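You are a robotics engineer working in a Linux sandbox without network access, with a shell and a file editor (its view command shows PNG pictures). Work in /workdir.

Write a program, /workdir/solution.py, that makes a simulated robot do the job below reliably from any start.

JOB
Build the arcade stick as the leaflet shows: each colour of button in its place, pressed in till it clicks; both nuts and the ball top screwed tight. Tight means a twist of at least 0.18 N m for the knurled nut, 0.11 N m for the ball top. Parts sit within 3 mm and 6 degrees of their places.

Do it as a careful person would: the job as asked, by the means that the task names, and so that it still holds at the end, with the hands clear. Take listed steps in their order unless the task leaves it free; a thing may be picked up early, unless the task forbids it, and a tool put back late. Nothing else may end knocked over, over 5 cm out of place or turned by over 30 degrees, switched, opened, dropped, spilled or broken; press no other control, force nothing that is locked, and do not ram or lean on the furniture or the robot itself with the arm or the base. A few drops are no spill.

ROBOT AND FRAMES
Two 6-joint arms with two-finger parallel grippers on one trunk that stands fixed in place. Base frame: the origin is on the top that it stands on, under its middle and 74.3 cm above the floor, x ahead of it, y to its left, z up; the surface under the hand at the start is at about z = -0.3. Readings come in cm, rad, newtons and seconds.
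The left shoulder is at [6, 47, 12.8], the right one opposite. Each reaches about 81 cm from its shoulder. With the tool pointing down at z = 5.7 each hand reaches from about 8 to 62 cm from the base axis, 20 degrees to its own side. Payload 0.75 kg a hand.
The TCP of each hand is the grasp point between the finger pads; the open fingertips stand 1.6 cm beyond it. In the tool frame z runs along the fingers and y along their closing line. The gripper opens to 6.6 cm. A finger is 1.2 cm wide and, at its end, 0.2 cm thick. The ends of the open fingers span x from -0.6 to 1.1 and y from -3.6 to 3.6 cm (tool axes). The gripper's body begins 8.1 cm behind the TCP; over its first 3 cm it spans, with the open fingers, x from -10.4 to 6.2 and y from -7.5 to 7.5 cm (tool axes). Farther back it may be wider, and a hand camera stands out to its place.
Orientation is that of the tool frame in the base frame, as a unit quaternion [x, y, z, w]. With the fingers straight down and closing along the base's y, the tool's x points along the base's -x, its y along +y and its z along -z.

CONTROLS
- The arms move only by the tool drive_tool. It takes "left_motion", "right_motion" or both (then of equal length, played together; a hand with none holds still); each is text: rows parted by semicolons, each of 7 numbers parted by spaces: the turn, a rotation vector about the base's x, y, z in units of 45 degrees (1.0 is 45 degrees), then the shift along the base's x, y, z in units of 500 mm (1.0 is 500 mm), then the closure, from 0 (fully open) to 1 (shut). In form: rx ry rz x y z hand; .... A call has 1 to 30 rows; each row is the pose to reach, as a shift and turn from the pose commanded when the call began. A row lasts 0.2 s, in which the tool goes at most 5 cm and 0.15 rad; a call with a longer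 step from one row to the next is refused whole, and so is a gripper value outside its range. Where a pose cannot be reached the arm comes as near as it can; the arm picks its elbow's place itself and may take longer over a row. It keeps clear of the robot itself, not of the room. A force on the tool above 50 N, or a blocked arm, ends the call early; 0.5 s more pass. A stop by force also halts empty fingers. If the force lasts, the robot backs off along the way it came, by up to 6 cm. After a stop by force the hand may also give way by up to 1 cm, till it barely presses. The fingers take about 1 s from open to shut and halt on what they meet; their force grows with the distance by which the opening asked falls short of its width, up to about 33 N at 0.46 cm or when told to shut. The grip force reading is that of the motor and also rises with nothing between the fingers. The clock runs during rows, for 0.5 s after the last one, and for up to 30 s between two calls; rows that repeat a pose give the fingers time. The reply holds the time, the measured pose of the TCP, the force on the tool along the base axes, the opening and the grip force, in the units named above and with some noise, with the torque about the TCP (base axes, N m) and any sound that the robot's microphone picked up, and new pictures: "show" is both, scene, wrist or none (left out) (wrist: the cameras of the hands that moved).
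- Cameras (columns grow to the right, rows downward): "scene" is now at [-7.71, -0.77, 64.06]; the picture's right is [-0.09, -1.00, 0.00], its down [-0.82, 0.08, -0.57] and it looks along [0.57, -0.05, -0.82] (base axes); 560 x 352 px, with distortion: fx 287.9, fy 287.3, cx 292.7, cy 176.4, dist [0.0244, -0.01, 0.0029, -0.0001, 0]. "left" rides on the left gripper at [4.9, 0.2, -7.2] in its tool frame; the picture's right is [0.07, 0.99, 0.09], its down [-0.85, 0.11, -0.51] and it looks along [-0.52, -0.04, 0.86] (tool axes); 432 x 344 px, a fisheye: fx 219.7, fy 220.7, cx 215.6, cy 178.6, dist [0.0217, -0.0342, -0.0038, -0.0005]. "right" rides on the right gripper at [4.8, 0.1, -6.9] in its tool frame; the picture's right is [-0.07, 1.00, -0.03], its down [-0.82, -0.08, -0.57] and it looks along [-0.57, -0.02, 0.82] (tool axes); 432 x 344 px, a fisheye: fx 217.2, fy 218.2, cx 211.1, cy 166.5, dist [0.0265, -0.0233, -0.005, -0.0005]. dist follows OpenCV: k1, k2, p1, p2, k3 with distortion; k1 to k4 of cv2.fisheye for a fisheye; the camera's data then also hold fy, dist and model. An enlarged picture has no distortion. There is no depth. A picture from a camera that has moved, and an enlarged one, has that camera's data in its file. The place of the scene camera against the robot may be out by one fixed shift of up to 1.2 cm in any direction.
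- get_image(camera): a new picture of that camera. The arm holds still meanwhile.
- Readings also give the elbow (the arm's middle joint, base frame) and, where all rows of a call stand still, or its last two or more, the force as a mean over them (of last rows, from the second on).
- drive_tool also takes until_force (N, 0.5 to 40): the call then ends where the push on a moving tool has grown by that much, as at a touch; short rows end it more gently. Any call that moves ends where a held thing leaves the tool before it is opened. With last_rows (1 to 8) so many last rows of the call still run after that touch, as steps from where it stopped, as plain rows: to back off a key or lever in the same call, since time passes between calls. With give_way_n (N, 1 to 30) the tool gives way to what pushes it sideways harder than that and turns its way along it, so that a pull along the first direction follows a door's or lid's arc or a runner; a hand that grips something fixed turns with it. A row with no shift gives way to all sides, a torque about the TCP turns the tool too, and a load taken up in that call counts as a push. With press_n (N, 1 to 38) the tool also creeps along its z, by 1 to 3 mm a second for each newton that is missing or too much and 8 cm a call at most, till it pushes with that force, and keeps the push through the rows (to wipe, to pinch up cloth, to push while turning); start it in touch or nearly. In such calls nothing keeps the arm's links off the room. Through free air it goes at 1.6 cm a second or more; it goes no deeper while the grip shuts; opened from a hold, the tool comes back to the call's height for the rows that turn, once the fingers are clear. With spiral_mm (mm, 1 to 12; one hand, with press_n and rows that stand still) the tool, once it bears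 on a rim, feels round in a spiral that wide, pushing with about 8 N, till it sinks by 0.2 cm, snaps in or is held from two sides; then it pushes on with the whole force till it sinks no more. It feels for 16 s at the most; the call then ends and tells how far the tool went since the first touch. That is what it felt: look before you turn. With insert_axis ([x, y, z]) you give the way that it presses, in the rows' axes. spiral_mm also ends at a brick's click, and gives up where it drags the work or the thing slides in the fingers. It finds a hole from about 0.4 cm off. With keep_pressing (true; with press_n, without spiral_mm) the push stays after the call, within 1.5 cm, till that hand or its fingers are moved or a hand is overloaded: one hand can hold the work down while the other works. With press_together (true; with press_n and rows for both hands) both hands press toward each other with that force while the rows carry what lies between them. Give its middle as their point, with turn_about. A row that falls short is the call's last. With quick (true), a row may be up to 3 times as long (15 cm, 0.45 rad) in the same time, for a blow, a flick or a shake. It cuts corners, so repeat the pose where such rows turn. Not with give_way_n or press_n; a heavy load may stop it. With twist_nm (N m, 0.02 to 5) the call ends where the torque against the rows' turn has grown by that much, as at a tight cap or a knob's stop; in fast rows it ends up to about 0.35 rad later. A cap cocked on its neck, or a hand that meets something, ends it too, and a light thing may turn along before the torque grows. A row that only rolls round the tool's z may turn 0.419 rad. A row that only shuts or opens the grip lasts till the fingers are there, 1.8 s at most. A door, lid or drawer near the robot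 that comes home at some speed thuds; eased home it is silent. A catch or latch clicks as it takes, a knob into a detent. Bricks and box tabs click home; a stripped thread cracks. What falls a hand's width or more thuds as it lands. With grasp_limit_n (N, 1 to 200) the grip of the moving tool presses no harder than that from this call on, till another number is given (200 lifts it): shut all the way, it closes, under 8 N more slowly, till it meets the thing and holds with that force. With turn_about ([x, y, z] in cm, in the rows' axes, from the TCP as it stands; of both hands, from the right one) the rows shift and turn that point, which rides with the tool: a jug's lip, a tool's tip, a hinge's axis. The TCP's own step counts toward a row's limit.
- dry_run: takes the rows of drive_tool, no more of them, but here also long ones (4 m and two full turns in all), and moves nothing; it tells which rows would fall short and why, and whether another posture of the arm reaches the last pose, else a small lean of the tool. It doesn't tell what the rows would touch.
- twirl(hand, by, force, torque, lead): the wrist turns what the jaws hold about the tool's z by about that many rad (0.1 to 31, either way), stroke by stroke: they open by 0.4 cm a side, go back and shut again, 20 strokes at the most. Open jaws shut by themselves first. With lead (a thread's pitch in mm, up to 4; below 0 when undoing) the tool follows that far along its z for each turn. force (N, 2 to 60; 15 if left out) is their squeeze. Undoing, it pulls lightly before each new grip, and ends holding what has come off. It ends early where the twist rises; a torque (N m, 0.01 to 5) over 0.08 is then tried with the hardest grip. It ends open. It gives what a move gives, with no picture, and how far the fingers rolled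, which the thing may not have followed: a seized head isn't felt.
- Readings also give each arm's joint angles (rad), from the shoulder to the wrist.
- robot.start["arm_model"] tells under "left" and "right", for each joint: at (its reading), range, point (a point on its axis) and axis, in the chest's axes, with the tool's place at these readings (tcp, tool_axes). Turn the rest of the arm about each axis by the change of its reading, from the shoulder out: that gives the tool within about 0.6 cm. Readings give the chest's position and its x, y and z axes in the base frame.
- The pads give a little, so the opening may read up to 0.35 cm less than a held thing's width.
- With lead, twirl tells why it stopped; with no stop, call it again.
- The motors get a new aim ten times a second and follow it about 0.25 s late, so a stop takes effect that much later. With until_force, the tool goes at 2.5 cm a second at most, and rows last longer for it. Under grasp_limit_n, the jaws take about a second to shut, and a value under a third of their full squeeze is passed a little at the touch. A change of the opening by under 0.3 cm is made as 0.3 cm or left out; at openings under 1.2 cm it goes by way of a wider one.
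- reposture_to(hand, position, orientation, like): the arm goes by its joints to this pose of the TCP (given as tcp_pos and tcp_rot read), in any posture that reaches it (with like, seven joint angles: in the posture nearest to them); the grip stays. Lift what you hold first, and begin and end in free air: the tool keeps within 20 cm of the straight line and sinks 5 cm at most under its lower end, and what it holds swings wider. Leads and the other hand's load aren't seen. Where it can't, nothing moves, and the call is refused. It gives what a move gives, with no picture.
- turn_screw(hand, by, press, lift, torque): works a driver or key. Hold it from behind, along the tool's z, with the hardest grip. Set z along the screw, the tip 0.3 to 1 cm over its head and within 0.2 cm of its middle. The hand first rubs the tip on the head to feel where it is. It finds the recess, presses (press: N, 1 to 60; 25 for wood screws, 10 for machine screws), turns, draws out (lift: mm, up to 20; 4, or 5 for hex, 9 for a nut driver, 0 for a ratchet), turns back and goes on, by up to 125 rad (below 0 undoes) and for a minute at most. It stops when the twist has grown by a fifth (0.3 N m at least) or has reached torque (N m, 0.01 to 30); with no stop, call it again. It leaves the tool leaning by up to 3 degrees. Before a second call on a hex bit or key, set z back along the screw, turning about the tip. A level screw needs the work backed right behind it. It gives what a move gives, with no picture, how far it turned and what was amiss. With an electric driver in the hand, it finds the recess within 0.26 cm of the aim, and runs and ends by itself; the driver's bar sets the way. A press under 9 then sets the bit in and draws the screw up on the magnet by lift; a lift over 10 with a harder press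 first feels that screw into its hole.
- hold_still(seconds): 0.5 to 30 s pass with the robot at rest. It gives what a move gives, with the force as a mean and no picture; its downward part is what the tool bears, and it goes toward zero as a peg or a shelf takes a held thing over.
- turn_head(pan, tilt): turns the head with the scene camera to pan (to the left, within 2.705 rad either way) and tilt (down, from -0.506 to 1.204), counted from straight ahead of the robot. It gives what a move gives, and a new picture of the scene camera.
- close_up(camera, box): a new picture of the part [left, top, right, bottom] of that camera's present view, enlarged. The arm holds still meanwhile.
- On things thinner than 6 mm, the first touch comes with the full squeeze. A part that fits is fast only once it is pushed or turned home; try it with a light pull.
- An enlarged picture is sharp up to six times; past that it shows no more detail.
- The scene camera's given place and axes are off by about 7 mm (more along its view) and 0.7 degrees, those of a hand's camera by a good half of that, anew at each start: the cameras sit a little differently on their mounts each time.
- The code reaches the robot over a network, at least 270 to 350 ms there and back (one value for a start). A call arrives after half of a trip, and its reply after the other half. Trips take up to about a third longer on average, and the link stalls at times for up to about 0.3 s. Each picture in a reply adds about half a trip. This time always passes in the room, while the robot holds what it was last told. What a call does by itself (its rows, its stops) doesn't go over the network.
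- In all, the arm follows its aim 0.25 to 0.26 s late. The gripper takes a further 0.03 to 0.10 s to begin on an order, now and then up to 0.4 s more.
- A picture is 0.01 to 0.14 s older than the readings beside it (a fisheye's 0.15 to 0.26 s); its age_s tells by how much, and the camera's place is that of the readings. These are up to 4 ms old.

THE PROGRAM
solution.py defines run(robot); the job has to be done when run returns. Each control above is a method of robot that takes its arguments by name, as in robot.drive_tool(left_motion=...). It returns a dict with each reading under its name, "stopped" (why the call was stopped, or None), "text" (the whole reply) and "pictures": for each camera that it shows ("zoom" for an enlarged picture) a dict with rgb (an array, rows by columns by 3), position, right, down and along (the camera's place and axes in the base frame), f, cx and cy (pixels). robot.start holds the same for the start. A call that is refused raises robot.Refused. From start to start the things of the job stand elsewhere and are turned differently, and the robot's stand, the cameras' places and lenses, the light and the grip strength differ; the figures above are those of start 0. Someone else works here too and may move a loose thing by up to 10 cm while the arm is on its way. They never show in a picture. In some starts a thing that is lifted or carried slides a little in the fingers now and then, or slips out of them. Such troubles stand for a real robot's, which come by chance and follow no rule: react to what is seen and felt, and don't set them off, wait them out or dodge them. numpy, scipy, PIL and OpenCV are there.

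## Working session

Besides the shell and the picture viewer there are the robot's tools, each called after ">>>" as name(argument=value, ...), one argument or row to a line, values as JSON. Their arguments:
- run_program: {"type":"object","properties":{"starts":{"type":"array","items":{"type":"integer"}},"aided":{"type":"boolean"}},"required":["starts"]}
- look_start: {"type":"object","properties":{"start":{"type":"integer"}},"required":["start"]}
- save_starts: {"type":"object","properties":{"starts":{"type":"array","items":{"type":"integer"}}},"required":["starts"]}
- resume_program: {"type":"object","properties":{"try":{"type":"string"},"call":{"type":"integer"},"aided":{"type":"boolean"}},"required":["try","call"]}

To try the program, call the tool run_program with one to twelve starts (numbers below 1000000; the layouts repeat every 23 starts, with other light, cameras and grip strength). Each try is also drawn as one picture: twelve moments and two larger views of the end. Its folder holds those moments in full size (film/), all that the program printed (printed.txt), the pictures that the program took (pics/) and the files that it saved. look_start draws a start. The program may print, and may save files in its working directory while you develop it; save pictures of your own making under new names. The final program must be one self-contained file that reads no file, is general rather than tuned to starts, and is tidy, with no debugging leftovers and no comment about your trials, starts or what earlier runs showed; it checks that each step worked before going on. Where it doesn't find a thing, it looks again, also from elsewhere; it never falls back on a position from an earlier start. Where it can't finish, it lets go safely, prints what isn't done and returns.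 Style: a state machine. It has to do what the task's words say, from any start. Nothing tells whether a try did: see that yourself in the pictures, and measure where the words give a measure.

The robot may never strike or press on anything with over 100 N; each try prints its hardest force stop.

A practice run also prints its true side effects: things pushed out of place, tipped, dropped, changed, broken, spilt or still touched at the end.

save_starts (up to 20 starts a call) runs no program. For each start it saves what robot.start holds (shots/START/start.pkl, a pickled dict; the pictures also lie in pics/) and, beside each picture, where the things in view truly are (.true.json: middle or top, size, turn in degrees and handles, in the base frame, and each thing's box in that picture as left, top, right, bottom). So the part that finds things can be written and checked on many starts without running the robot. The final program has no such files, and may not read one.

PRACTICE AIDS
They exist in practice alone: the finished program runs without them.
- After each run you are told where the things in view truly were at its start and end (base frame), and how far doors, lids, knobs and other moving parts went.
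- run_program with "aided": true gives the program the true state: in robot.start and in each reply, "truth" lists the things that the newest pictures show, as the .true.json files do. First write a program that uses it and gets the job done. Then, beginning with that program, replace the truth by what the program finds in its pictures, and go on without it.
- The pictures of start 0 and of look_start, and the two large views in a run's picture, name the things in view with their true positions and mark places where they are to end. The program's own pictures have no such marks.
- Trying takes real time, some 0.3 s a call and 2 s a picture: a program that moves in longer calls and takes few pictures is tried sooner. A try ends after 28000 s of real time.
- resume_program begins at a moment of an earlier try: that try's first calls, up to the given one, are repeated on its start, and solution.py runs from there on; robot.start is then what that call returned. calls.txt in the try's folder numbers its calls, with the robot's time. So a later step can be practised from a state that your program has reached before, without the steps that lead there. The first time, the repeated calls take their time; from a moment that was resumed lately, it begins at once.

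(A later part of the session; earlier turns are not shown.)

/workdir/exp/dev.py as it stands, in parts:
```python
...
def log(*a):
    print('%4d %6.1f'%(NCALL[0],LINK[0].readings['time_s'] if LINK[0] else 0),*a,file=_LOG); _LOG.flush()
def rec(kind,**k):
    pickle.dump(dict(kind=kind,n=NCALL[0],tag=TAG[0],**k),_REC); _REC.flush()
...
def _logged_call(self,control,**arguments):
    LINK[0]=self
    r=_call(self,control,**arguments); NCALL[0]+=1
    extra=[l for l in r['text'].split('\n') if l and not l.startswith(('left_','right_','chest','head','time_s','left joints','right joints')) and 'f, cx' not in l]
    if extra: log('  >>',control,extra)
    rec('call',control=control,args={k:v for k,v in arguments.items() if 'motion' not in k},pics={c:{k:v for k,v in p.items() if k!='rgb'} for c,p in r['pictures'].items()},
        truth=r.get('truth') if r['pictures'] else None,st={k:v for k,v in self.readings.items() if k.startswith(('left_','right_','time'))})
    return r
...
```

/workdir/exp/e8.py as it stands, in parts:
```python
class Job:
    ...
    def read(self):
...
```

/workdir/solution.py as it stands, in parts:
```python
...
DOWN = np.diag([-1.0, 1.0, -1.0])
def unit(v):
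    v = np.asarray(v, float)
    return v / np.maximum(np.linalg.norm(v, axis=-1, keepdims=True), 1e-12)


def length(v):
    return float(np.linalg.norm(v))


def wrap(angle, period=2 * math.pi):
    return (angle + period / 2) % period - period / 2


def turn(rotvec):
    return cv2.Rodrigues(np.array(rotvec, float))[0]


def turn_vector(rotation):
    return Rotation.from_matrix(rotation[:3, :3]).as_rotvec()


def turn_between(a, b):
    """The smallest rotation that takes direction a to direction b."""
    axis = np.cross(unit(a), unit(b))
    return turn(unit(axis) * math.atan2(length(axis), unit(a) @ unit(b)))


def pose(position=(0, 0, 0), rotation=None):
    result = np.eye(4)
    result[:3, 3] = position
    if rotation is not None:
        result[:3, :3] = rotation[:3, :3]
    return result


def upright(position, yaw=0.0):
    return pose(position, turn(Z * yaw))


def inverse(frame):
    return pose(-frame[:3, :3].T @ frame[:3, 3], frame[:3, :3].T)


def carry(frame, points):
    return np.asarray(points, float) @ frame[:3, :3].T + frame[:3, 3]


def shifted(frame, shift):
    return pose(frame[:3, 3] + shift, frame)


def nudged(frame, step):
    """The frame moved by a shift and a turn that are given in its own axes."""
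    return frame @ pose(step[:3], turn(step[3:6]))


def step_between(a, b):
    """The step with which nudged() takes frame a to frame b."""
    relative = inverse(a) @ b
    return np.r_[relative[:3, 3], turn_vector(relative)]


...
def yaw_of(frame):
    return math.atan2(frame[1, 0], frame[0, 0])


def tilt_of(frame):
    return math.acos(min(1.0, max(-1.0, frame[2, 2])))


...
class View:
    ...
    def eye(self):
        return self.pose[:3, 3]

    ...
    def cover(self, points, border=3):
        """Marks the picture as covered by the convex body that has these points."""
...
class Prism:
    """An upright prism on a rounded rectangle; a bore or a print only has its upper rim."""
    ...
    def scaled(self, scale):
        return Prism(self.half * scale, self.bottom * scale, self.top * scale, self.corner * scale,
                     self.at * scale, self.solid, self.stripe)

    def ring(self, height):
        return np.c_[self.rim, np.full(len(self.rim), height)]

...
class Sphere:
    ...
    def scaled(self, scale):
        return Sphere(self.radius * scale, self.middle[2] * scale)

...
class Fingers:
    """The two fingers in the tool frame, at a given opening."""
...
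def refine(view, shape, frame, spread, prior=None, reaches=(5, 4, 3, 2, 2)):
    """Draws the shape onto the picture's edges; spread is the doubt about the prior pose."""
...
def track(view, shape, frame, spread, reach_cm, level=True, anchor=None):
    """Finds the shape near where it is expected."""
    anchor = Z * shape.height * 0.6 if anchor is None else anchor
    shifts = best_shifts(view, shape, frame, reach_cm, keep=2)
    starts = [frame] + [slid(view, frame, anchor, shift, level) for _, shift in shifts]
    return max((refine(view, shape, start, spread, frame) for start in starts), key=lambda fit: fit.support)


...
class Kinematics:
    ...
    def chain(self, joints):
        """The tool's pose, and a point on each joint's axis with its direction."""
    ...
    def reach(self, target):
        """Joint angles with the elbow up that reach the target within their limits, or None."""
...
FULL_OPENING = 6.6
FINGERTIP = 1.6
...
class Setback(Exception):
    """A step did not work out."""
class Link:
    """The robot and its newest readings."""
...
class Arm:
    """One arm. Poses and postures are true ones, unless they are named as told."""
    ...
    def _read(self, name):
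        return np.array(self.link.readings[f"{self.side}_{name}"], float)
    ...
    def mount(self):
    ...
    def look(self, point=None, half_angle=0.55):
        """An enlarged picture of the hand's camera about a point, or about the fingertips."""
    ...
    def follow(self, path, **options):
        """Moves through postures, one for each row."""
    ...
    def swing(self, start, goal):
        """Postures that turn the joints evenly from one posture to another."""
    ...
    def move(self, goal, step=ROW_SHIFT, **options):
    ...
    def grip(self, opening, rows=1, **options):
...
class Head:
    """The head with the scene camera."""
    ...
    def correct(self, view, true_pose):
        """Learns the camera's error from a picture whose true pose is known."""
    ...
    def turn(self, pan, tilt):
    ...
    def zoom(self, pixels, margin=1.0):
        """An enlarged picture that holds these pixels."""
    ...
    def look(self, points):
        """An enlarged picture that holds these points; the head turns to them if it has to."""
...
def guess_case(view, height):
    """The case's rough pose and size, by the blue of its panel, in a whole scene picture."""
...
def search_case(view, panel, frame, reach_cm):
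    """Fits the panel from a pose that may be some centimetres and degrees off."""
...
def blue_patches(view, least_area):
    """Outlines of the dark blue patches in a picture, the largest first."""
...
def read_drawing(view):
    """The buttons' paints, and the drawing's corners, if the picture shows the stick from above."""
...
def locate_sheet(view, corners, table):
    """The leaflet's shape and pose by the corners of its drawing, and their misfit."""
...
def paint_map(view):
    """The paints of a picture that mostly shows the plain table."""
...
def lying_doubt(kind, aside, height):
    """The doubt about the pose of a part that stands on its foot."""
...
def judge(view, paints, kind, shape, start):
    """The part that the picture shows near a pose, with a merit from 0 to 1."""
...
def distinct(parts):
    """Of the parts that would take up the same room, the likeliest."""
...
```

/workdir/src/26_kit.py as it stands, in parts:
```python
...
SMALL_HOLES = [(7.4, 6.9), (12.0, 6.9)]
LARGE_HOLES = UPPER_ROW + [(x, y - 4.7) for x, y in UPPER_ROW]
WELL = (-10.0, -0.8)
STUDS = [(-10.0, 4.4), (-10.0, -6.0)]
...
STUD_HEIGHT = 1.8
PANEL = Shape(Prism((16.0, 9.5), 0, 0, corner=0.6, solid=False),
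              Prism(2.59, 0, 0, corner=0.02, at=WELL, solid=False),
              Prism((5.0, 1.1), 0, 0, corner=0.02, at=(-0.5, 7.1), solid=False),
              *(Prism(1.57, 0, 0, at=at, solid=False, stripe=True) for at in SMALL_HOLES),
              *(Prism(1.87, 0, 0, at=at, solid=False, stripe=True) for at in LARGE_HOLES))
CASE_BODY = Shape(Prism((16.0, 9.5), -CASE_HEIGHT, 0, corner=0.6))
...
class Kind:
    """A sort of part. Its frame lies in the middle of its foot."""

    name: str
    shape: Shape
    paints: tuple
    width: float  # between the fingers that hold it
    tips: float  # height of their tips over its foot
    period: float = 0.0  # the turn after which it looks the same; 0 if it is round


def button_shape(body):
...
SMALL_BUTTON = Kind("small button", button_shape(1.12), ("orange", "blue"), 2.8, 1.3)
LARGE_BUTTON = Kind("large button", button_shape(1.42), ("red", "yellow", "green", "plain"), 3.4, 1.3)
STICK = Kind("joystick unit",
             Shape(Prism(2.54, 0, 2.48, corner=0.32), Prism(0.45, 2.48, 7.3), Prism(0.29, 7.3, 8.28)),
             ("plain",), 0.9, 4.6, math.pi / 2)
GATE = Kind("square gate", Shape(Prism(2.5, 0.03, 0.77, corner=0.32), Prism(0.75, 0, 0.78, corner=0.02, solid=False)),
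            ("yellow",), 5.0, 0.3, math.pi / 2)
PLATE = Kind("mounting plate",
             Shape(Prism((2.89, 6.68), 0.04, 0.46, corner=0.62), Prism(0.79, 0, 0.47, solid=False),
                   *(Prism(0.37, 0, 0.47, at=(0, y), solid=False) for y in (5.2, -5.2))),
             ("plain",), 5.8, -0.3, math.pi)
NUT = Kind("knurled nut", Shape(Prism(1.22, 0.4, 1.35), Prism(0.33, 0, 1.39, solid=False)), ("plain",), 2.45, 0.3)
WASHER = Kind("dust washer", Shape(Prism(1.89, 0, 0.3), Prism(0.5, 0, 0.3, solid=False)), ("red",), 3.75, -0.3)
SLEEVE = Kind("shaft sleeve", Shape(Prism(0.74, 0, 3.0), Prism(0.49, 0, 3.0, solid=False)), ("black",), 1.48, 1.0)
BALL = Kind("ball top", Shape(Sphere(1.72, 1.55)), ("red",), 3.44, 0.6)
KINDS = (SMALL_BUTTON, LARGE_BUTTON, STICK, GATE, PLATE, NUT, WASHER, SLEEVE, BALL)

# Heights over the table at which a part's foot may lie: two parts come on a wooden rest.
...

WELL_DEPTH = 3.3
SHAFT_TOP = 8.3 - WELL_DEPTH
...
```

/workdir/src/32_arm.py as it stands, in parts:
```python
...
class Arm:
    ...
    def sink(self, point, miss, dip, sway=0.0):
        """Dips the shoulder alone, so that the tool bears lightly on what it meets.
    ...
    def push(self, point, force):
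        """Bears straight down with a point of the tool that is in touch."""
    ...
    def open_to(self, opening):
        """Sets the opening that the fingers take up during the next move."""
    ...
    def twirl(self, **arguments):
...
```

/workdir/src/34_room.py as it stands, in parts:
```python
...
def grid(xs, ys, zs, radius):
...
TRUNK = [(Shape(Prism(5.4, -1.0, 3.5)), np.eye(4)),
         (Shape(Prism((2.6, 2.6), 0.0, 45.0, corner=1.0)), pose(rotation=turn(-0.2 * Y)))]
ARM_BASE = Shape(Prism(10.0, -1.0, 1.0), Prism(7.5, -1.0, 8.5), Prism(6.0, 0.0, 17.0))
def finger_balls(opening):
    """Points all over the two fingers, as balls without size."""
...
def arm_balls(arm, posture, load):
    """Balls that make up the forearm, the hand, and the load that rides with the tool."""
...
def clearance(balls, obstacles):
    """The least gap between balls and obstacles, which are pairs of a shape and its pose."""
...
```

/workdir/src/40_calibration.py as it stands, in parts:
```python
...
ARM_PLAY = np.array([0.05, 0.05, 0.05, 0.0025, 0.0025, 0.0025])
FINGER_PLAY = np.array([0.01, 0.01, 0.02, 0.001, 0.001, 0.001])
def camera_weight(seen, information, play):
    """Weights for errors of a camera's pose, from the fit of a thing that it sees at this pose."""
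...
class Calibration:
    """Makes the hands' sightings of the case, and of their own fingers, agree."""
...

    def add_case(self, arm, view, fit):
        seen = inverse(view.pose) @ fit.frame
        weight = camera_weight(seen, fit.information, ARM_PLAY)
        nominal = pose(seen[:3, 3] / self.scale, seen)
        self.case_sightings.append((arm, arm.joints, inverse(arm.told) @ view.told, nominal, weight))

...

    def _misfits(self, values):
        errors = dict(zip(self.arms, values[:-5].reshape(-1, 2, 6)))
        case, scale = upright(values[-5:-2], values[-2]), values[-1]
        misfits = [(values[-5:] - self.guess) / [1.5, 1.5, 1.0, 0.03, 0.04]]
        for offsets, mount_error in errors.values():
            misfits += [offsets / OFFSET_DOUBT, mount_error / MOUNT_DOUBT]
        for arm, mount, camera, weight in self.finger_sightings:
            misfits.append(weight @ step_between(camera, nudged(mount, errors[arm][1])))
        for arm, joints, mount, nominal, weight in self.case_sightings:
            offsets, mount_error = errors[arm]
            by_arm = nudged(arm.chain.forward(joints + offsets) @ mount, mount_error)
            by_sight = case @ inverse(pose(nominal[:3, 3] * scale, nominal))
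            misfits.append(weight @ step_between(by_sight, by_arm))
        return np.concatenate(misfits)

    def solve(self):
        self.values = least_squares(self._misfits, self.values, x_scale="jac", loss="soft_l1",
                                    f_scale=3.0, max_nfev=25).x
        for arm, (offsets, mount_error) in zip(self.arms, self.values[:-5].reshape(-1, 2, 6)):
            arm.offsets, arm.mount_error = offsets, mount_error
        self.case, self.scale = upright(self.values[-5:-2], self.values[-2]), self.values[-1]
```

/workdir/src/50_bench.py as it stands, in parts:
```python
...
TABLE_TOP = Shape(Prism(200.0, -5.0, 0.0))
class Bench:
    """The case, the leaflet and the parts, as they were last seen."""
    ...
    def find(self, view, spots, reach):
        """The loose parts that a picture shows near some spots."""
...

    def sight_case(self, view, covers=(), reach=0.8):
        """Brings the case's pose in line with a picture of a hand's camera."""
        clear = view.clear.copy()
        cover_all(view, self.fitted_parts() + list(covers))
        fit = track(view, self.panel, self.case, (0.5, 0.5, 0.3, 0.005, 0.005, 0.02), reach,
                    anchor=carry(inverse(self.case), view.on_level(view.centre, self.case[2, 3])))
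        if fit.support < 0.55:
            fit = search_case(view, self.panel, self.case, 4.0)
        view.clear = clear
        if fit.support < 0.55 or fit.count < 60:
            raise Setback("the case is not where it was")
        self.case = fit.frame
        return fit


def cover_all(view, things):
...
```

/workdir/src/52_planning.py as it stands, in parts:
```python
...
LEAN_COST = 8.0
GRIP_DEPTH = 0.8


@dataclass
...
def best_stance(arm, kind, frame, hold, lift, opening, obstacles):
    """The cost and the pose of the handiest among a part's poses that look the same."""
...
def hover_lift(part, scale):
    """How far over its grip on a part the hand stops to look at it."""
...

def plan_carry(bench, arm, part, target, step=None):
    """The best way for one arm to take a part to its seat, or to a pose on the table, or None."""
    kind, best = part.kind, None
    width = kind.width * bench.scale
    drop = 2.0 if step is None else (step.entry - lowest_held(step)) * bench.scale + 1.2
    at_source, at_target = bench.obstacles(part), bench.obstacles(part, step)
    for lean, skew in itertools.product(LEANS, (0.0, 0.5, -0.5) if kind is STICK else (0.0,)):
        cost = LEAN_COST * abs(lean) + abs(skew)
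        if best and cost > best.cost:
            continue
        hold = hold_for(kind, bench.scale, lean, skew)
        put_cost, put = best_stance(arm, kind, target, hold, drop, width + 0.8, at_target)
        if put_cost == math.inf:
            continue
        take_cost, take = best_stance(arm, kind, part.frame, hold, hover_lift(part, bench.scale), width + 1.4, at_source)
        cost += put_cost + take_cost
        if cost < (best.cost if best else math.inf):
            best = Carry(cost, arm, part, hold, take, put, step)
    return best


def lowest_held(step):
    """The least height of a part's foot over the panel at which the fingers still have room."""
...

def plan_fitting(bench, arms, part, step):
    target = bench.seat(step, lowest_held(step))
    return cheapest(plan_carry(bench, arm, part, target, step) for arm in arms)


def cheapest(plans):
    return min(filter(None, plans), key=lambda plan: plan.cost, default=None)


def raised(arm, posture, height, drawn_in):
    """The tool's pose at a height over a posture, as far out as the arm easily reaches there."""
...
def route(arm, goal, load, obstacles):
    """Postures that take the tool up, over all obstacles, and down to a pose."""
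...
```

View /workdir/pics/a.png

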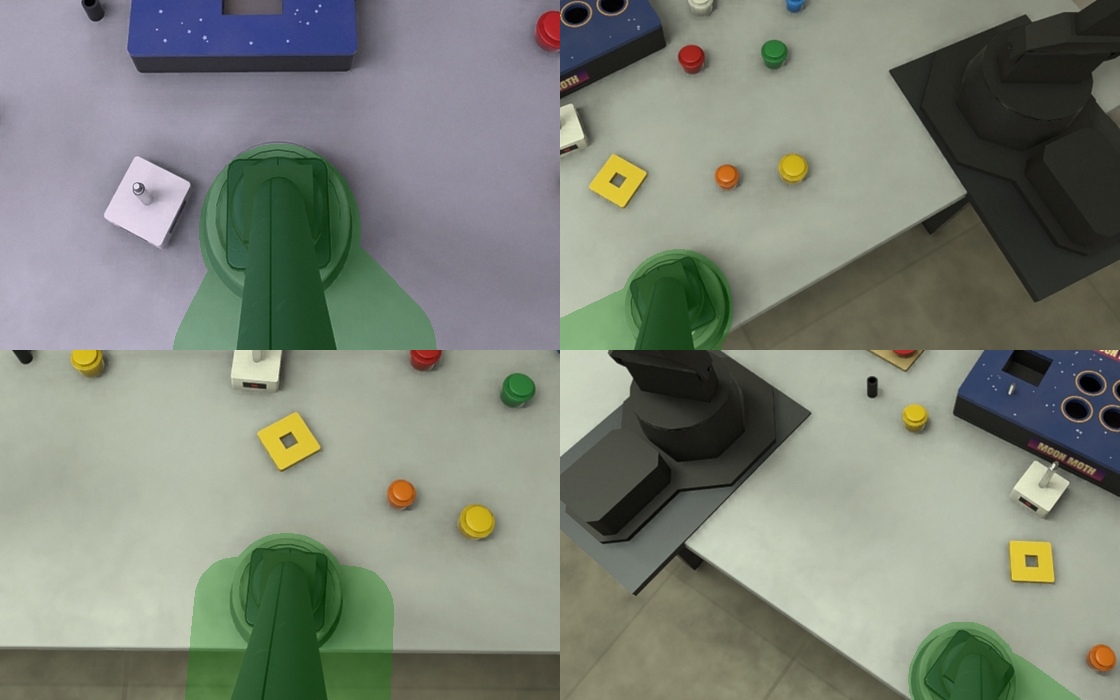

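```bash
cd /workdir && python3 - <<'EOF'
p='src/34_room.py'; s=open(p).read()
s=s.replace("Prism((2.6, 2.6), 0.0, 45.0, corner=1.0)","Prism((2.2, 1.7), 0.0, 45.0, corner=0.5)")
open(p,'w').write(s)

p='src/26_kit.py'; s=open(p).read()
s=s.replace('''    period: float = 0.0  # the turn after which it looks the same; 0 if it is round
''','''    period: float = 0.0  # the turn after which it looks the same; 0 if it is round
    skews: tuple = (0.0,)  # turns against the part at which the fingers can take it
''')
s=s.replace('''("plain",), 0.9, 4.6, math.pi / 2)''','''("plain",), 0.9, 4.6, math.pi / 2, (0.0, 0.5, -0.5))''')
s=s.replace('''("plain",), 5.8, -0.3, math.pi)''','''("plain",), 5.8, -0.3, math.pi, (math.pi / 2,))''')
s=s.replace('''KINDS = (SMALL_BUTTON, LARGE_BUTTON, STICK, GATE, PLATE, NUT, WASHER, SLEEVE, BALL)
''','''BUTTONS = (SMALL_BUTTON, LARGE_BUTTON)
KINDS = (*BUTTONS, STICK, GATE, PLATE, NUT, WASHER, SLEEVE, BALL)

# The twists to apply, in N m, with a margin over those that the job asks for.
TWISTS = {NUT: 0.27, BALL: 0.18}
''')
a=s.index('WELL_DEPTH = 3.3')
s=s[:a]+'''WELL_DEPTH = 3.4
SHAFT_TOP, SHAFT_SHOULDER = 8.3 - WELL_DEPTH, 7.3 - WELL_DEPTH


@dataclass(eq=False)
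class Step:
    """A part's place in the case. Heights are those of its foot over the panel."""

    kind: Kind
    paint: str
    place: tuple
    entry: float  # from here on the way leads straight down
    ledges: tuple  # here it can catch on the way
    home: float

    def __str__(self):
        paint = self.paint.replace("plain", "white") + " " if self.kind in BUTTONS else ""
        return f"{paint}{self.kind.name}"


def steps_for(paints):
    """The leaflet's steps in their order, given the paints of its ten buttons."""
    kinds = [SMALL_BUTTON] * len(SMALL_HOLES) + [LARGE_BUTTON] * len(LARGE_HOLES)
    return [*(Step(*button, 0.0, (0.0,), -2.0) for button in zip(kinds, paints, SMALL_HOLES + LARGE_HOLES)),
            Step(STICK, "plain", WELL, 0.0, (0.0,), -WELL_DEPTH),
            Step(GATE, "yellow", WELL, SHAFT_TOP, (0.0,), -0.85),
            Step(PLATE, "plain", WELL, SHAFT_TOP, (STUD_HEIGHT,), 0.0),
            *(Step(NUT, "plain", stud, STUD_HEIGHT, (STUD_HEIGHT,), 0.5) for stud in STUDS),
            Step(WASHER, "red", WELL, SHAFT_TOP, (SHAFT_TOP, SHAFT_SHOULDER), 0.5),
            Step(SLEEVE, "black", WELL, SHAFT_TOP, (SHAFT_TOP, SHAFT_SHOULDER), 0.8),
            Step(BALL, "red", WELL, SHAFT_TOP, (SHAFT_TOP,), SHAFT_SHOULDER)]
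'''
open(p,'w').write(s)

p='src/52_planning.py'; s=open(p).read()
s=s.replace("(0.0, 0.5, -0.5) if kind is STICK else (0.0,)","kind.skews")
s=s.replace('''def cheapest(plans):''','''def free_spots(bench, part, near):
    """Poses on the table with room all round for a part, the nearest to a point first."""
    obstacles = [thing for thing in bench.obstacles(part) if thing[0] is not TABLE_TOP]
    spots = grid(np.arange(6.0, 50, 3), np.arange(-36.0, 37, 3), (bench.table,), 0)[:, :3]
    room = np.array([clearance((spot[None] + Z, np.array([part.shape.radius])), obstacles) for spot in spots])
    costs = np.linalg.norm((spots - near)[:, :2], axis=1) - 4 * room
    return [upright(spots[i]) for i in np.argsort(costs) if room[i] > 1.5]


def plan_hand_over(bench, arms, part, step):
    """A way for one arm to put a part where the other can take it on to its seat, or None."""
    for spot in free_spots(bench, part, 18 * X)[:24:3]:
        for giver, taker in (arms, arms[::-1]):
            for yaw in np.arange(0, part.kind.period or 0.1, math.pi / 4):
                target = nudged(spot, (0, 0, 0, 0, 0, yaw))
                plan = plan_carry(bench, giver, part, target)
                if plan and plan_fitting(bench, [taker], part, step, source=target):
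                    return plan
    return None


def plan_setting_down(bench, arm, part):
    """A way to put a part that is in the hand on the table, or None."""
    for spot in free_spots(bench, part, arm.tool[:3, 3])[:60:2]:
        plan = plan_carry(bench, arm, part, spot, source=spot)
        if plan:
            return plan
    return None


def cheapest(plans):''')
s=s.replace("def plan_carry(bench, arm, part, target, step=None):","def plan_carry(bench, arm, part, target, step=None, source=None):")
s=s.replace('''    kind, best = part.kind, None
    width''','''    kind, best = part.kind, None
    source = part.frame if source is None else source
    if max(length((frame[:3, 3] - arm.chain.shoulder)[:2]) for frame in (source, target)) > LONGEST_REACH:
        return None
    width''')
s=s.replace("best_stance(arm, kind, part.frame, hold,","best_stance(arm, kind, source, hold,")
s=s.replace('''def plan_fitting(bench, arms, part, step):''','''def plan_fitting(bench, arms, part, step, source=None):''')
s=s.replace("plan_carry(bench, arm, part, target, step) for arm","plan_carry(bench, arm, part, target, step, source) for arm")
s=s.replace("GRIP_DEPTH = 0.8\n","GRIP_DEPTH = 0.8\nLONGEST_REACH = 70.0\n")
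open(p,'w').write(s)
EOF
cat > src/60_moves.py <<'EOF'
# --------------------------------------------------------------------------
# Moves of a hand
# --------------------------------------------------------------------------


def travel(arm, goal, obstacles, load=()):
    """Takes the hand through free air to a pose; load is the balls that make up what it holds."""
    arm.follow(route(arm, goal, np.vstack([finger_balls(arm.opening), *load]), obstacles))


def park(arm, obstacles):
    """Takes the hand out of the way of the other hand and of the head's camera."""
    goal = pose([30.0, 1.25 * arm.chain.shoulder[1], 27.0], DOWN)
    if length(step_between(arm.tool, goal)[:3]) > 6:
        travel(arm, goal, obstacles)


def rise(arm, height):
    """Lifts the TCP to a height, however deep its last command lay."""
    goal = raised(arm, arm.posture, height, 0)
    for _ in range(4):
        if arm.tool[2, 3] > height - 0.4:
            return
        arm.move(goal, 1.5)
    raise Setback("the hand does not come up")


def settle(arm, goal, aside, height, tries=5):
    """Repeats a move until the tool rests near enough to a pose, and tells whether it does."""
    for _ in range(tries):
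        arm.move(goal, 1.2)
        miss = arm.tool[:3, 3] - goal[:3, 3]
        if miss[2] > 0.7:
            raise Setback("something is in the hand's way")
        if length(miss[:2]) < aside and abs(miss[2]) < height:
            return True
    return False


def viewpoint(arm, target, back, aside, height, roll, obstacles):
    """A pose from which the hand's camera sees a point, as near as can be to the one described."""
    foot, bearing = arm.chain.shoulder * [1, 1, 0], arm.bearing(target)
    distance = length((target - foot)[:2]) - back
    for nearer in range(0, 24, 2):
        tool = pose(foot + turn(Z * bearing) @ [distance - nearer, aside, height], turn(Z * (bearing + roll)) @ DOWN)
        lean = turn_vector(turn_between(tool[:3, :3] @ [-0.4, 0, 0.92], target - carry(tool, arm.mount[:3, 3])))
        tool = pose(tool[:3, 3], turn(lean * 0.55 / max(length(lean), 0.55)) @ tool[:3, :3])
        posture = arm.chain.reach(tool)
        if posture is not None and posture[2] > 0.6 \
                and clearance(arm_balls(arm, posture, finger_balls(FULL_OPENING)), obstacles) > 3:
            return tool
    return None
EOF
cat > src/62_handling.py <<'EOF'
# --------------------------------------------------------------------------
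# Handling one part, from the table to its seat
# --------------------------------------------------------------------------

DIP = 0.012
PRESS_FORCES = (12.0, 22.0, 29.0, 35.0)


class Handling:
    """Carries out a plan. While the part is held, grip is its pose in the tool's frame."""

    def __init__(self, bench, plan):
        self.bench, self.plan = bench, plan
        self.arm, self.part, self.step, self.kind = plan.arm, plan.part, plan.step, plan.part.kind
        self.width = self.kind.width * bench.scale
        self.grip = None

    @property
    def holding(self):
        return self.grip is not None and self.arm.closure == 1 and self.arm.opening > 0.4 * self.width

    @property
    def held(self):
        return self.arm.tool @ self.grip

    def approach(self):
        """Hovers over the part and looks at it. Tells whether it still lies as planned."""
        arm, part, plan = self.arm, self.part, self.plan
        arm.open_to(FULL_OPENING)
        travel(arm, shifted(plan.source @ plan.hold, Z * hover_lift(part, self.bench.scale)), self.bench.obstacles())
        seen = self.bench.sight_part(arm.look(part.middle, 0.65), part, plan.source)
        if seen is None:
            self.bench.loose.remove(part)
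            return False
        moved = step_between(plan.source, seen.frame)
        part.frame = plan.source = seen.frame
        return length(moved[:2]) < 1.2 and abs(moved[5]) < 0.25

    def take(self):
        arm, part, plan = self.arm, self.part, self.plan
        goal = plan.source @ plan.hold
        goal = shifted(goal, Z * max(self.bench.table + 0.05 - lowest_tip(goal), 0))
        clear = carry(plan.source, Z * part.shape.height)[2] + 0.4 - lowest_tip(goal)
        opening = min(self.width + 1.4, FULL_OPENING)
        arm.open_to(opening)
        settle(arm, shifted(goal, Z * clear), min(0.25, (opening - self.width) / 4), 0.3)
        settle(arm, goal, 0.15, 0.1 if part.shape.height < 1.6 else 0.2, tries=4)
        self.grip = inverse(arm.tool) @ plan.source
        self.grip[1, 3] = 0.0
        arm.grip(0)
        if abs(arm.opening + 0.15 - self.width) > 0.4:
            self.grip = None
            raise Setback(f"the fingers did not close on the {self.kind.name}")
        self.bench.loose.remove(part)
        rise(arm, goal[2, 3] + hover_lift(part, self.bench.scale))
        self.sight_held(arm.look(carry(self.held, Z), 0.6))

    def sight_held(self, view):
        """Finds how the part sits in the fingers."""
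        if not self.holding:
            raise Setback(f"the {self.kind.name} has left the fingers")
        twist = 0.1 if self.kind is STICK else 0.01 if self.kind.period else 1e-4
        fit = track(view, self.part.shape, self.held, (0.2, 0.1, 0.15, 0.02, 0.06, twist), 0.6, level=False)
        self.grip = inverse(self.arm.tool) @ fit.frame
        return fit

    def sight(self):
        """Finds the part and the case in one picture, so that the camera's errors cancel out."""
        view = self.arm.look(carry(self.arm.tool, [-0.5, 0, 2.5]), 0.72)
        self.sight_held(view)
        self.bench.sight_case(view, [(self.part.shape, self.held)])

    def carry_to(self, goal):
        hull = carry(self.grip, np.vstack([piece.hull()[::4] for piece in self.part.shape.solids]))
        travel(self.arm, goal, self.bench.obstacles(), np.c_[hull, np.zeros(len(hull))])

    def seat(self, height):
        """The pose that the part is to have when its foot is at a height over the panel."""
        seat = self.bench.seat(self.step, height)
        yaw = yaw_of(inverse(seat) @ self.plan.target)
        return nudged(seat, (0, 0, 0, 0, 0, yaw - wrap(yaw, self.kind.period) if self.kind.period else yaw))

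    def tool_at(self, height):
        return self.seat(height) @ inverse(self.grip)

    def offset(self):
        """What the part lacks to stand over its seat (x, y, yaw), and the height of its foot."""
        held = self.held
        height = (inverse(self.seat(0)) @ held)[2, 3] / self.bench.scale
        seat = self.seat(height)
        yaw = yaw_of(inverse(held) @ seat) if self.kind.period else 0.0
        return np.r_[(seat - held)[:2, 3], yaw], height

    def insert(self):
        """Brings the part down into its seat as far as the fingers allow."""
        arm, step = self.arm, self.step
        self.carry_to(self.tool_at(step.entry + 1.1))
        self.sight()
        if step.entry not in step.ledges:
            settle(arm, self.tool_at(step.entry + 0.4), 0.15, 0.3)
        for ledge in step.ledges:
            settle(arm, self.tool_at(ledge + 0.35), 0.12, 0.15, tries=3)
            self.sight()
            if self.kind is GATE or self.kind in TWISTS:
                self.centre_on(ledge)
                return
            self.feel_past(ledge)
        arm.move(self.tool_at(lowest_held(step)), 0.6, touching=True)

    def feel_past(self, ledge):
        """Lets the part sink past a ledge, and sways it while it rests there."""
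        stalls = 0
        while stalls < 4:
            miss, height = self.offset()
            if height < ledge - 0.45:
                return
            self.arm.sink(self.held[:3, 3], miss, DIP, sway=0.07 + 0.08 * stalls if stalls else 0.0)
            stalls = stalls + 1 if self.offset()[1] > height - 0.12 else 0
        raise Setback(f"the {self.kind.name} catches on its way in")

    def centre_on(self, ledge):
        """Brings the part to rest right over its seat, with its foot down at a ledge."""
        for attempt in range(20):
            miss, height = self.offset()
            if height < ledge + 0.05 and length(miss * [1, 1, self.part.shape.core]) < 0.04 + 0.003 * attempt:
                return
            self.arm.sink(self.held[:3, 3], miss, 0.4 * DIP if height > ledge else 0.0)
        raise Setback(f"the {self.kind.name} cannot be centred")

    def let_go(self, height):
        """Opens the fingers, and lifts the TCP to a height."""
        self.arm.grip(self.width + 0.8)
        self.grip = None
        rise(self.arm, height)

    def leave_seat(self):
        self.let_go(self.tool_at(self.step.entry + 1.1)[2, 3])

    def set_down(self):
        """Stands the part on the table."""
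        goal = self.plan.target @ inverse(self.grip)
        goal = shifted(goal, Z * max(self.bench.table - lowest_tip(goal), 0))
        self.carry_to(shifted(goal, 2 * Z))
        settle(self.arm, shifted(goal, 0.5 * Z), 0.4, 0.2)
        self.arm.move(shifted(goal, -0.15 * Z), 0.3, touching=True)
        held = self.held
        self.part.frame = upright([*held[:2, 3], self.bench.table], yaw_of(held))
        self.bench.loose.append(self.part)
        self.let_go(goal[2, 3] + hover_lift(self.part, self.bench.scale))

    def press(self):
        """Presses the button with the shut fingers, harder and harder, and tells whether it clicked."""
        arm, clicks = self.arm, self.arm.link.clicks
        tip = np.array([0.22 - 0.5 * np.clip(arm.tool[2, 0] / 0.08, -1, 1), 0.0, FINGERTIP])
        cap = carry(self.seat(self.step.home + 0.2), Z * self.part.shape.height)
        touch = pose(cap - arm.tool[:3, :3] @ tip, arm.tool)
        arm.grip(0)
        settle(arm, shifted(touch, 0.4 * Z), 0.2, 0.2)
        arm.move(shifted(touch, -0.2 * Z), 0.3, touching=True)
        for force in PRESS_FORCES:
            if arm.link.clicks == clicks:
                arm.push(carry(arm.tool, tip), force)
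        rise(arm, touch[2, 3] + 2.0)
        return arm.link.clicks > clicks

    def screw(self):
        """Turns the part onto its thread, and tells whether it got tight."""
        for _ in range(3):
            text = self.arm.twirl(by=31, force=20, torque=TWISTS[self.kind], lead=1.0)
            if "twist" in text:
                return True
        return False

    def check(self):
        """How far over its home the part stands, or None if it is not at its seat."""
        self.arm.grip(FULL_OPENING)
        view = self.arm.look(self.seat(self.step.home)[:3, 3], 0.72)
        self.bench.sight_case(view, [(self.part.shape, self.seat(self.step.home))])
        seat = self.seat(self.step.home)
        spread = (0.08, 0.08, 0.3, 0.02, 0.02, 0.02 if self.kind.period else 1e-4)
        fit = max((refine(view, self.part.shape, shifted(seat, Z * height), spread)
                   for height in np.arange(-0.2, self.step.entry - self.step.home + 0.3, 0.2)),
                  key=lambda fit: fit.support)
        return step_between(seat, fit.frame)[2] if fit.support > 0.45 else None


def lowest_tip(tool):
    return carry(tool, Fingers.BODY[:2])[:, 2].min()
EOF
python3 - <<'EOF'
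p='/workdir/src/50_bench.py'; s=open(p).read()
s=s.replace('''    def sight_case(self''','''    def sight_part(self, view, part, frame):
        """A loose part as a picture shows it near a pose, or None."""
        cover_all(view, self.fixtures)
        view.cover(carry(self.case, self.body.pieces[0].ring(0)))
        fit = track(view, part.shape, frame, lying_doubt(part.kind, 1.5, 0.3), 2.0)
        seen = judge(view, paint_map(view), part.kind, part.shape, fit.frame)
        return seen if seen.merit > 0.4 and seen.paint == part.paint else None

    def sight_case(self''')
s=s.replace("def sight_part(self, view, part, frame):","def sight_part(self, view, part, frame):")
open(p,'w').write(s)
EOF
cat > src/70_job.py <<'EOF'
# --------------------------------------------------------------------------
# The state machine
# --------------------------------------------------------------------------

# Where a hand looks at the case from: back from it, aside, height and roll.
CALIBRATION_VIEWS = ((20, 0, 24, 0), (6, -9, 21, 1.5), (9, 0, 14, 0), (6, 9, 21, -1.5), (14, 0, 31, 0), (27, 0, 16, 0))
TILES = [np.array([x, y, 0.0]) for y in (-48, -24, 0, 24, 48) for x in (8, 32, 56)]
PANEL_LEVEL = 4.8
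MOST_SETBACKS = 6


class State(enum.Enum):
    FIND_CASE = "find_case"
    READ_LEAFLET = "read_leaflet"
    CALIBRATE = "calibrate"
    SURVEY = "survey"
    CHOOSE = "choose"
    SEARCH = "search"
    GRASP = "grasp"
    SET_DOWN = "set_down"
    INSERT = "insert"
    SCREW = "screw"
    CHECK = "check"
    PRESS = "press"
    RECOVER = "recover"
    FINISH = "finish"


class Job:
    """Each state has the method that its value names, which returns the next state."""

    def __init__(self, robot):
        self.link = Link(robot)
        self.arms = [Arm(self.link, side) for side in ("left", "right")]
        self.head = Head(self.link)
        self.bench = self.first_sight = self.leaflet = self.handling = self.failed = None
        self.steps = None
        self.last_seen = None
        self.setbacks = self.searches = self.clicks = 0

    def run(self):
        state = State.FIND_CASE
        while state is not None:
            try:
                state = getattr(self, state.value)()
            except Setback as setback:
                print(f"{state.name}: {setback}")
                self.setbacks += 1
                if state is not State.RECOVER:
                    self.failed = state
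                state = State.RECOVER if self.setbacks <= MOST_SETBACKS else State.FINISH

    def park_all(self, but=None):
        for arm in self.arms:
            if arm is not but:
                park(arm, self.bench.obstacles() if self.bench else [])

    def find_case(self):
        self.park_all()
        pan = (0.0, 0.4, -0.4)[self.setbacks % 3]
        guess, scale = guess_case(self.head.turn(pan, 1.03), PANEL_LEVEL)
        view = self.head.look(carry(guess, CASE_BODY.scaled(1.15 * scale).pieces[0].hull()))
        fit = search_case(view, PANEL.scaled(scale), guess, 2.0)
        if fit.support < 0.4:
            raise Setback("the case is not to be seen")
        seen = inverse(view.pose) @ fit.frame
        self.first_sight = view, pose(seen[:3, 3] / scale, seen)
        farther = (PANEL_LEVEL - view.eye[2]) / (fit.frame[2, 3] - view.eye[2])
        case = upright(view.eye + (fit.frame[:3, 3] - view.eye) * farther, yaw_of(fit.frame))
        self.bench = Bench(self.arms, case, scale * farther)
        return State.READ_LEAFLET

    def read_leaflet(self):
        case = [(self.bench.body, self.bench.case)]
        for pan, tilt in ((0.0, 0.8), (0.55, 0.8), (-0.55, 0.8), (0.0, 0.5)):
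            whole = self.head.turn(pan, tilt)
            cover_all(whole, case)
            for outline in blue_patches(whole, 60)[:4]:
                view = self.head.zoom(outline, 1.6)
                cover_all(view, case)
                paints, corners = read_drawing(view) or (None, None)
                if paints is None:
                    continue
                sheet, misfit = locate_sheet(view, corners, self.bench.table)
                if misfit < 5:
                    self.steps, self.leaflet = steps_for(paints), (view, corners)
                    self.bench.fixtures.append(sheet)
                    return State.CALIBRATE
        raise Setback("the leaflet is not to be seen")

    def calibrate(self):
        calibration = Calibration(self.arms, self.bench.case, self.bench.scale)
        obstacles = self.bench.obstacles() + [(TABLE_TOP, pose(8 * Z))]
        for arm in self.arms:
            self.park_all(but=arm)
            calibration.sight_fingers(arm)
            sightings = 0
            for place in CALIBRATION_VIEWS:
                target = carry(calibration.case, 3 * X)
                tool = viewpoint(arm, target, *place, obstacles)
                if tool is not None:
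                    posture = arm.chain.reach(tool)
                    arm.follow(arm.swing(arm.posture, posture) + [posture] * 2)
                    sightings += calibration.sight_case(arm, arm.look(target, 0.6))
            if sightings < 3:
                raise Setback(f"the {arm.side} hand does not see the case")
        view, seen = self.first_sight
        self.head.correct(view, calibration.case @ inverse(pose(seen[:3, 3] * calibration.scale, seen)))
        self.bench = Bench(self.arms, calibration.case, calibration.scale)
        view, corners = self.leaflet
        self.bench.fixtures.append(locate_sheet(self.head.place(view), corners, self.bench.table)[0])
        return State.SURVEY

    def look_over(self, tiles):
        """Looks at squares of the table with the head, and then closely at what is new in them."""
        bench = self.bench
        self.park_all()
        for tile in tiles:
            view = self.head.look(tile + grid((-16, 19), (-17, 17), (bench.table,), 0)[:, :3])
            for part in bench.find(view, tile + grid((-8, 0, 8), (-8, 0, 8), (0,), 0)[:, :3], 4.5):
                if not bench.knows(part):
                    half = part.shape.radius + 3
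                    view = self.head.look(part.middle + grid((-half, half), (-half, half), (-2, 4), 0)[:, :3])
                    bench.note(bench.find(view, [part.spot], 1.5))

    def look_behind_case(self):
        """Looks with the hands at the strip of table that the case hides from the head."""
        bench = self.bench
        for spot in carry(bench.case, Prism((20, 13.5), 0, 0, corner=4).scaled(bench.scale).ring(0)[::20]):
            spot[2] = bench.table
            if unit((spot - bench.case[:3, 3])[:2]) @ unit((bench.case[:3, 3] - self.head.whole.eye)[:2]) < -0.1:
                continue
            arm = min(self.arms, key=lambda arm: length(spot - arm.chain.shoulder))
            tool = viewpoint(arm, spot, 2, 0, 18, 0, bench.obstacles())
            if tool is not None and not self.candidates():
                self.park_all(but=arm)
                arm.open_to(FULL_OPENING)
                travel(arm, tool, bench.obstacles())
                bench.note(bench.find(arm.look(spot, 0.55), spot + grid((-4, 4), (-4, 4), (0,), 0)[:, :3], 4.5))

    def survey(self):
        self.look_over(TILES)
        self.setbacks = 0
        return State.CHOOSE

    def candidates(self):
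        return [part for part in self.bench.loose if (part.kind, part.paint) == (self.steps[0].kind, self.steps[0].paint)]

    def choose(self):
        if not self.steps:
            return State.FINISH
        step, parts = self.steps[0], self.candidates()
        if not parts:
            return State.SEARCH
        wanted = sum((other.kind, other.paint) == (step.kind, step.paint) for other in self.steps)
        parts = sorted(parts, key=lambda part: -part.merit)[:wanted]
        plan = cheapest(plan_fitting(self.bench, self.arms, part, step) for part in parts) \
            or cheapest(plan_hand_over(self.bench, self.arms, part, step) for part in parts)
        if plan is None:
            raise Setback(f"no hand can bring the {step} to its place")
        self.handling = Handling(self.bench, plan)
        return State.GRASP

    def search(self):
        """Looks for a missing part, each time more widely."""
        self.searches += 1
        if self.last_seen is not None:
            self.look_over([self.last_seen * [1, 1, 0]])
            self.last_seen, self.searches = None, self.searches - 1
        elif self.searches == 1:
            self.look_behind_case()
        elif self.searches == 2:
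            self.look_over(TILES)
        else:
            print(f"The {self.steps[0]} is not to be found.")
            return State.FINISH
        return State.CHOOSE

    def grasp(self):
        handling = self.handling
        self.park_all(but=handling.arm)
        if not handling.approach():
            self.last_seen = handling.part.spot
            raise Setback(f"the {self.steps[0]} is not where it was")
        handling.take()
        return State.INSERT if handling.step else State.SET_DOWN

    def set_down(self):
        self.handling.set_down()
        return State.CHOOSE

    def insert(self):
        self.clicks = self.link.clicks
        self.handling.insert()
        if self.handling.kind in TWISTS:
            return State.SCREW
        self.handling.leave_seat()
        return State.CHECK

    def screw(self):
        self.handling.screw()
        self.handling.leave_seat()
        return State.CHECK

    def check(self):
        height = self.handling.check()
        if self.handling.kind in BUTTONS and self.link.clicks == self.clicks:
            return State.PRESS
        return self.step_done()

    def press(self):
        self.handling.press()
        return self.step_done()

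    def step_done(self):
        step = self.steps.pop(0)
        self.bench.fitted[step] = inverse(self.bench.case) @ self.bench.seat(step)
        self.setbacks = self.searches = 0
        return State.CHOOSE

    def recover(self):
        """Gets the hand clear after a setback, and decides where to take the work up again."""
        handling = self.handling
        if handling is None or self.failed in (State.CHOOSE, State.SEARCH):
            return self.failed
        if handling.holding:
            rise(handling.arm, handling.arm.tool[2, 3] + 2.5)
            return State.INSERT if handling.step else State.SET_DOWN
        handling.let_go(handling.arm.tool[2, 3] + 3.0)
        return State.SEARCH if self.last_seen is not None and handling.part not in self.bench.loose else State.CHOOSE

    def finish(self):
        try:
            self.park_all()
        except Setback as setback:
            print(f"The hands stay where they are: {setback}")
        if self.steps is None:
            print("Not done: the whole build.")
        elif self.steps:
            print("Not done:", ", ".join(map(str, self.steps)))
        else:
            print("The arcade stick is built.")


def run(robot):
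    Job(robot).run()
EOF
python3 - <<'EOF'
p='/workdir/src/50_bench.py'; s=open(p).read()
s=s.replace('''    def sight_part(self''','''    def knows(self, part):
        return any((known.kind, known.paint) == (part.kind, part.paint) and length(known.spot - part.spot) < 1.0
                   for known in self.loose)

    def note(self, parts):
        self.loose = distinct(self.loose + [part for part in parts if part.merit > 0.45])

    def sight_part(self''')
open(p,'w').write(s)
p='/workdir/src/40_calibration.py'; s=open(p).read()
a=s.index('    def add_case('); b=s.index('    def _misfits(')
s=s[:a]+'''    def sight_case(self, arm, view):
        """Learns from a picture of the case, and tells whether the case was found in it."""
        fit = search_case(view, PANEL.scaled(self.scale), self.case, 4.0)
        if fit.support < 0.55:
            return False
        seen = inverse(view.pose) @ fit.frame
        weight = camera_weight(seen, fit.information, ARM_PLAY)
        nominal = pose(seen[:3, 3] / self.scale, seen)
        self.case_sightings.append((arm, arm.joints, inverse(arm.told) @ view.told, nominal, weight))
        self._solve()
        return True

    def sight_fingers(self, arm):
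        """Learns how a camera sits on its hand from a picture of the fingers."""
        view = arm.look(half_angle=0.52)
        view.clear[:] = 1
        starts = [shifted(arm.tool, view.pose[:3, 2] * farther) for farther in (-0.6, -0.3, 0, 0.3, 0.6)]
        fit = max((track(view, Fingers(arm.opening), start, (0.5, 0.5, 0.5, 0.007, 0.007, 0.007), 0.8, False, Z)
                   for start in starts), key=lambda fit: fit.support)
        seen = inverse(view.pose) @ fit.frame
        weight = camera_weight(seen, fit.information, FINGER_PLAY)
        self.finger_sightings.append((arm, inverse(arm.told) @ view.told, inverse(seen), weight))
        self._solve()

'''+s[b:].replace('def solve(','def _solve(')
open(p,'w').write(s)
EOF
cat > exp/trace.py <<'EOF'
# ---- development tracing of the state machine
import traceback
MM=np.array([10,10,10,57,57,57])
def fmt(v): return '['+' '.join('%.1f'%x for x in v)+']'
def wrapm(cls,name,fn):
    old=getattr(cls,name); setattr(cls,name,lambda self,*a,**k: fn(old,self,*a,**k))
JOB=[None]; TRUTH={}
def _state(name):
    def f(old,self):
        JOB[0]=self; LINK[0]=self.link; TAG[0]=name
        try: r=old(self)
        except Setback as e: log('SETBACK',name,e); raise
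        except Exception: log(traceback.format_exc()); raise
        b=self.bench
        if name in('survey','search'):
            log(name,len(b.loose),'; '.join('%s-%s %d (%d,%d)'%(p.kind.name[:4],p.paint[:3],100*p.merit,*p.spot[:2]) for p in b.loose))
        if name=='calibrate':
            log('calibrated scale %.3f table %.2f'%(b.scale,b.table),[s.paint[:3] for s in self.steps[:10]]); rec('cal',fix=np.eye(4),case=b.case,scale=b.scale)
            if 'PICK' in globals(): self.steps=[self.steps[i] for i in PICK]
        if name=='choose' and r is State.GRASP:
            p=self.handling.plan; log('STEP',self.steps[0],p.arm.side,'cost %.1f lean %.2f'%(p.cost,math.pi-tilt_of(p.hold)),'' if p.step else 'RELAY','r %.0f %.0f'%tuple(length((f[:3,3]-p.arm.chain.shoulder)[:2]) for f in(p.source,p.target)))
        if name=='choose': snapshot(self)
        return r
    return f
def snapshot(j):
    b=j.bench
    rec('snap',case=b.case,scale=b.scale,table=b.table,sheet=(b.fixtures[-1][0].pieces[0].half[0]/22,b.fixtures[-1][1]),loose=[(p.kind.name,p.paint,p.frame,p.merit) for p in b.loose],
        steps=[(s.kind.name,s.paint,s.place) for s in j.steps],fitted=[(s.kind.name,s.paint,s.place) for s in b.fitted],head=(j.head.shift,j.head.twist),
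        arms=[(a.offsets,a.mount_error,a.slack,a.closure) for a in j.arms])
for _s in State: wrapm(Job,_s.value,_state(_s.value))
def _sp(old,self,view,part,frame):
    r=old(self,view,part,frame); log('  hover',r and '%.2f %s'%(r.merit,fmt(step_between(frame,r.frame)*MM))); rec('fit',what='hover',name=part.kind.name,frame=r.frame if r else frame); return r
wrapm(Bench,'sight_part',_sp)
def _sh(old,self,view):
    g=self.grip; r=old(self,view); log('  held %.2f'%r.support,fmt(step_between(g,self.grip)*MM),'open %.2f/%.2f'%(self.arm.opening,self.width)); rec('fit',what='held',name=self.kind.name,frame=r.frame); return r
wrapm(Handling,'sight_held',_sh)
def _sc(old,self,view,*a,**k):
    c=self.case; r=old(self,view,*a,**k); log('  case %.2f %d'%(r.support,r.count),fmt(step_between(c,self.case)*MM)); rec('fit',what='case',name='case',frame=r.frame); return r
wrapm(Bench,'sight_case',_sc)
def true_offset(h):
    T=h.arm.link.readings.get('truth') or []; c=[t for t in T if 'case' in t['name']]
    if not c or not h.step: return ''
    seat=h.seat(0)[:3,3]; me=[t for t in T if t['name'][-4:]==h.kind.name[-4:] or t['name'][:5]==h.kind.name[:5]]
    me=[t for t in me if length((t['centre']-seat)[:2])<2.5]
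    return ' '.join('TRUE %s z %s tilt %s'%(fmt((np.array(t['centre'])-c[0]['centre']-(seat-h.bench.case[:3,3]))[:2]*10),t.get('foot_top_z'),t.get('tilt')) for t in me)
def off():
    h=JOB[0].handling
    if h is None or h.grip is None or h.step is None: return ''
    m,z=h.offset(); return 'miss %s z %.2f'%(fmt(m*[10,10,57]),z)
def _si(old,self): r=old(self); log('  sight',off(),true_offset(self)); return r
wrapm(Handling,'sight',_si)
def _sk(old,self,point,miss,dip,sway=0.0): r=old(self,point,miss,dip,sway); log('    sink %.0f sway %.1f'%(dip*1e3,sway*10),off(),'F',fmt(self.force)); return r
wrapm(Arm,'sink',_sk)
def _pu(old,self,point,force):
    t=self.tool; c=self.link.clicks; r=old(self,point,force); log('    push',force,fmt(self.force),fmt((self.tool-t)[:3,3]*10),'CLICK'*(self.link.clicks-c)); return r
wrapm(Arm,'push',_pu)
def _tw(old,self,**k):
    t=self.tool; r=old(self,**k); log('    twirl',k,fmt(step_between(t,self.tool)*MM),'open',self.opening,'M',self._read('moment')); return r
wrapm(Arm,'twirl',_tw)
def _ck(old,self): r=old(self); log('  CHECK',r if r is None else '%.2f'%r,'panel z %.2f'%self.bench.case[2,3],true_offset(self)); return r
wrapm(Handling,'check',_ck)
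def _ls(old,self): log('  release',off()); return old(self)
wrapm(Handling,'leave_seat',_ls)
_settle=settle
def settle(arm,goal,*a,**k):
    n=NCALL[0]; r=_settle(arm,goal,*a,**k); log('    settle',NCALL[0]-n,fmt((arm.tool-goal)[:3,3]*10)); return r
EOF
sed -i "s/and 'f, cx' not in l\]/and 'f, cx' not in l and not l.startswith('stops so far')]/" exp/dev.py
echo 'PICK=[0,2,10,11,12,13,14,15,16,17]' > exp/pick.py; cat build.sh; ./build.sh exp/dev.py exp/trace.py exp/pick.py; python3 -m pyflakes solution.py 2>/dev/null | head; python3 -c "import ast;ast.parse(open('solution.py').read())"; head -c 700 shots/3/pics/*scene.true.json
```

```text
#!/bin/bash
# usage: build.sh [extra files appended]
cd /workdir; python3 - "$@" <<'PY'
import glob,sys
parts=[open(f).read().strip('\n') for f in sorted(glob.glob('src/*.py'))+sys.argv[1:]]
open('solution.py','w').write('\n\n\n'.join(parts)+'\n')
compile(open('solution.py').read(),'solution.py','exec')
PY
{"time_s": 0.0, "things": [{"name": "arcade stick case", "centre": [40.0, 5.9, 3.2], "size": [32.4, 19.3, 7.1], "yaw": -83.0, "tilt": 0, "foot_top_z": [-0.4, 6.7], "box": [227, 108, 360, 182]}, {"name": "joystick unit", "centre": [25.3, 5.3, 3.8], "size": [5.1, 5.1, 8.4], "yaw": -1.0, "tilt": 0, "foot_top_z": [-0.4, 8.0], "box": [275, 177, 299, 206]}, {"name": "square gate", "centre": [16.8, 1.1, 0.0], "size": [5.1, 5.1, 0.8], "yaw": -145.0, "tilt": 0, "foot_top_z": [-0.4, 0.4], "box": [285, 216, 313, 244]}, {"name": "mounting plate", "centre": [37.2, 41.9, 1.5], "size": [5.9, 13.6, 0.5], "yaw": -73.0, "tilt": 0, "foot_top_z": [1.3, 1.8], "box": [150, 116, 177, 156]}, {"name": "dust washer",
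```

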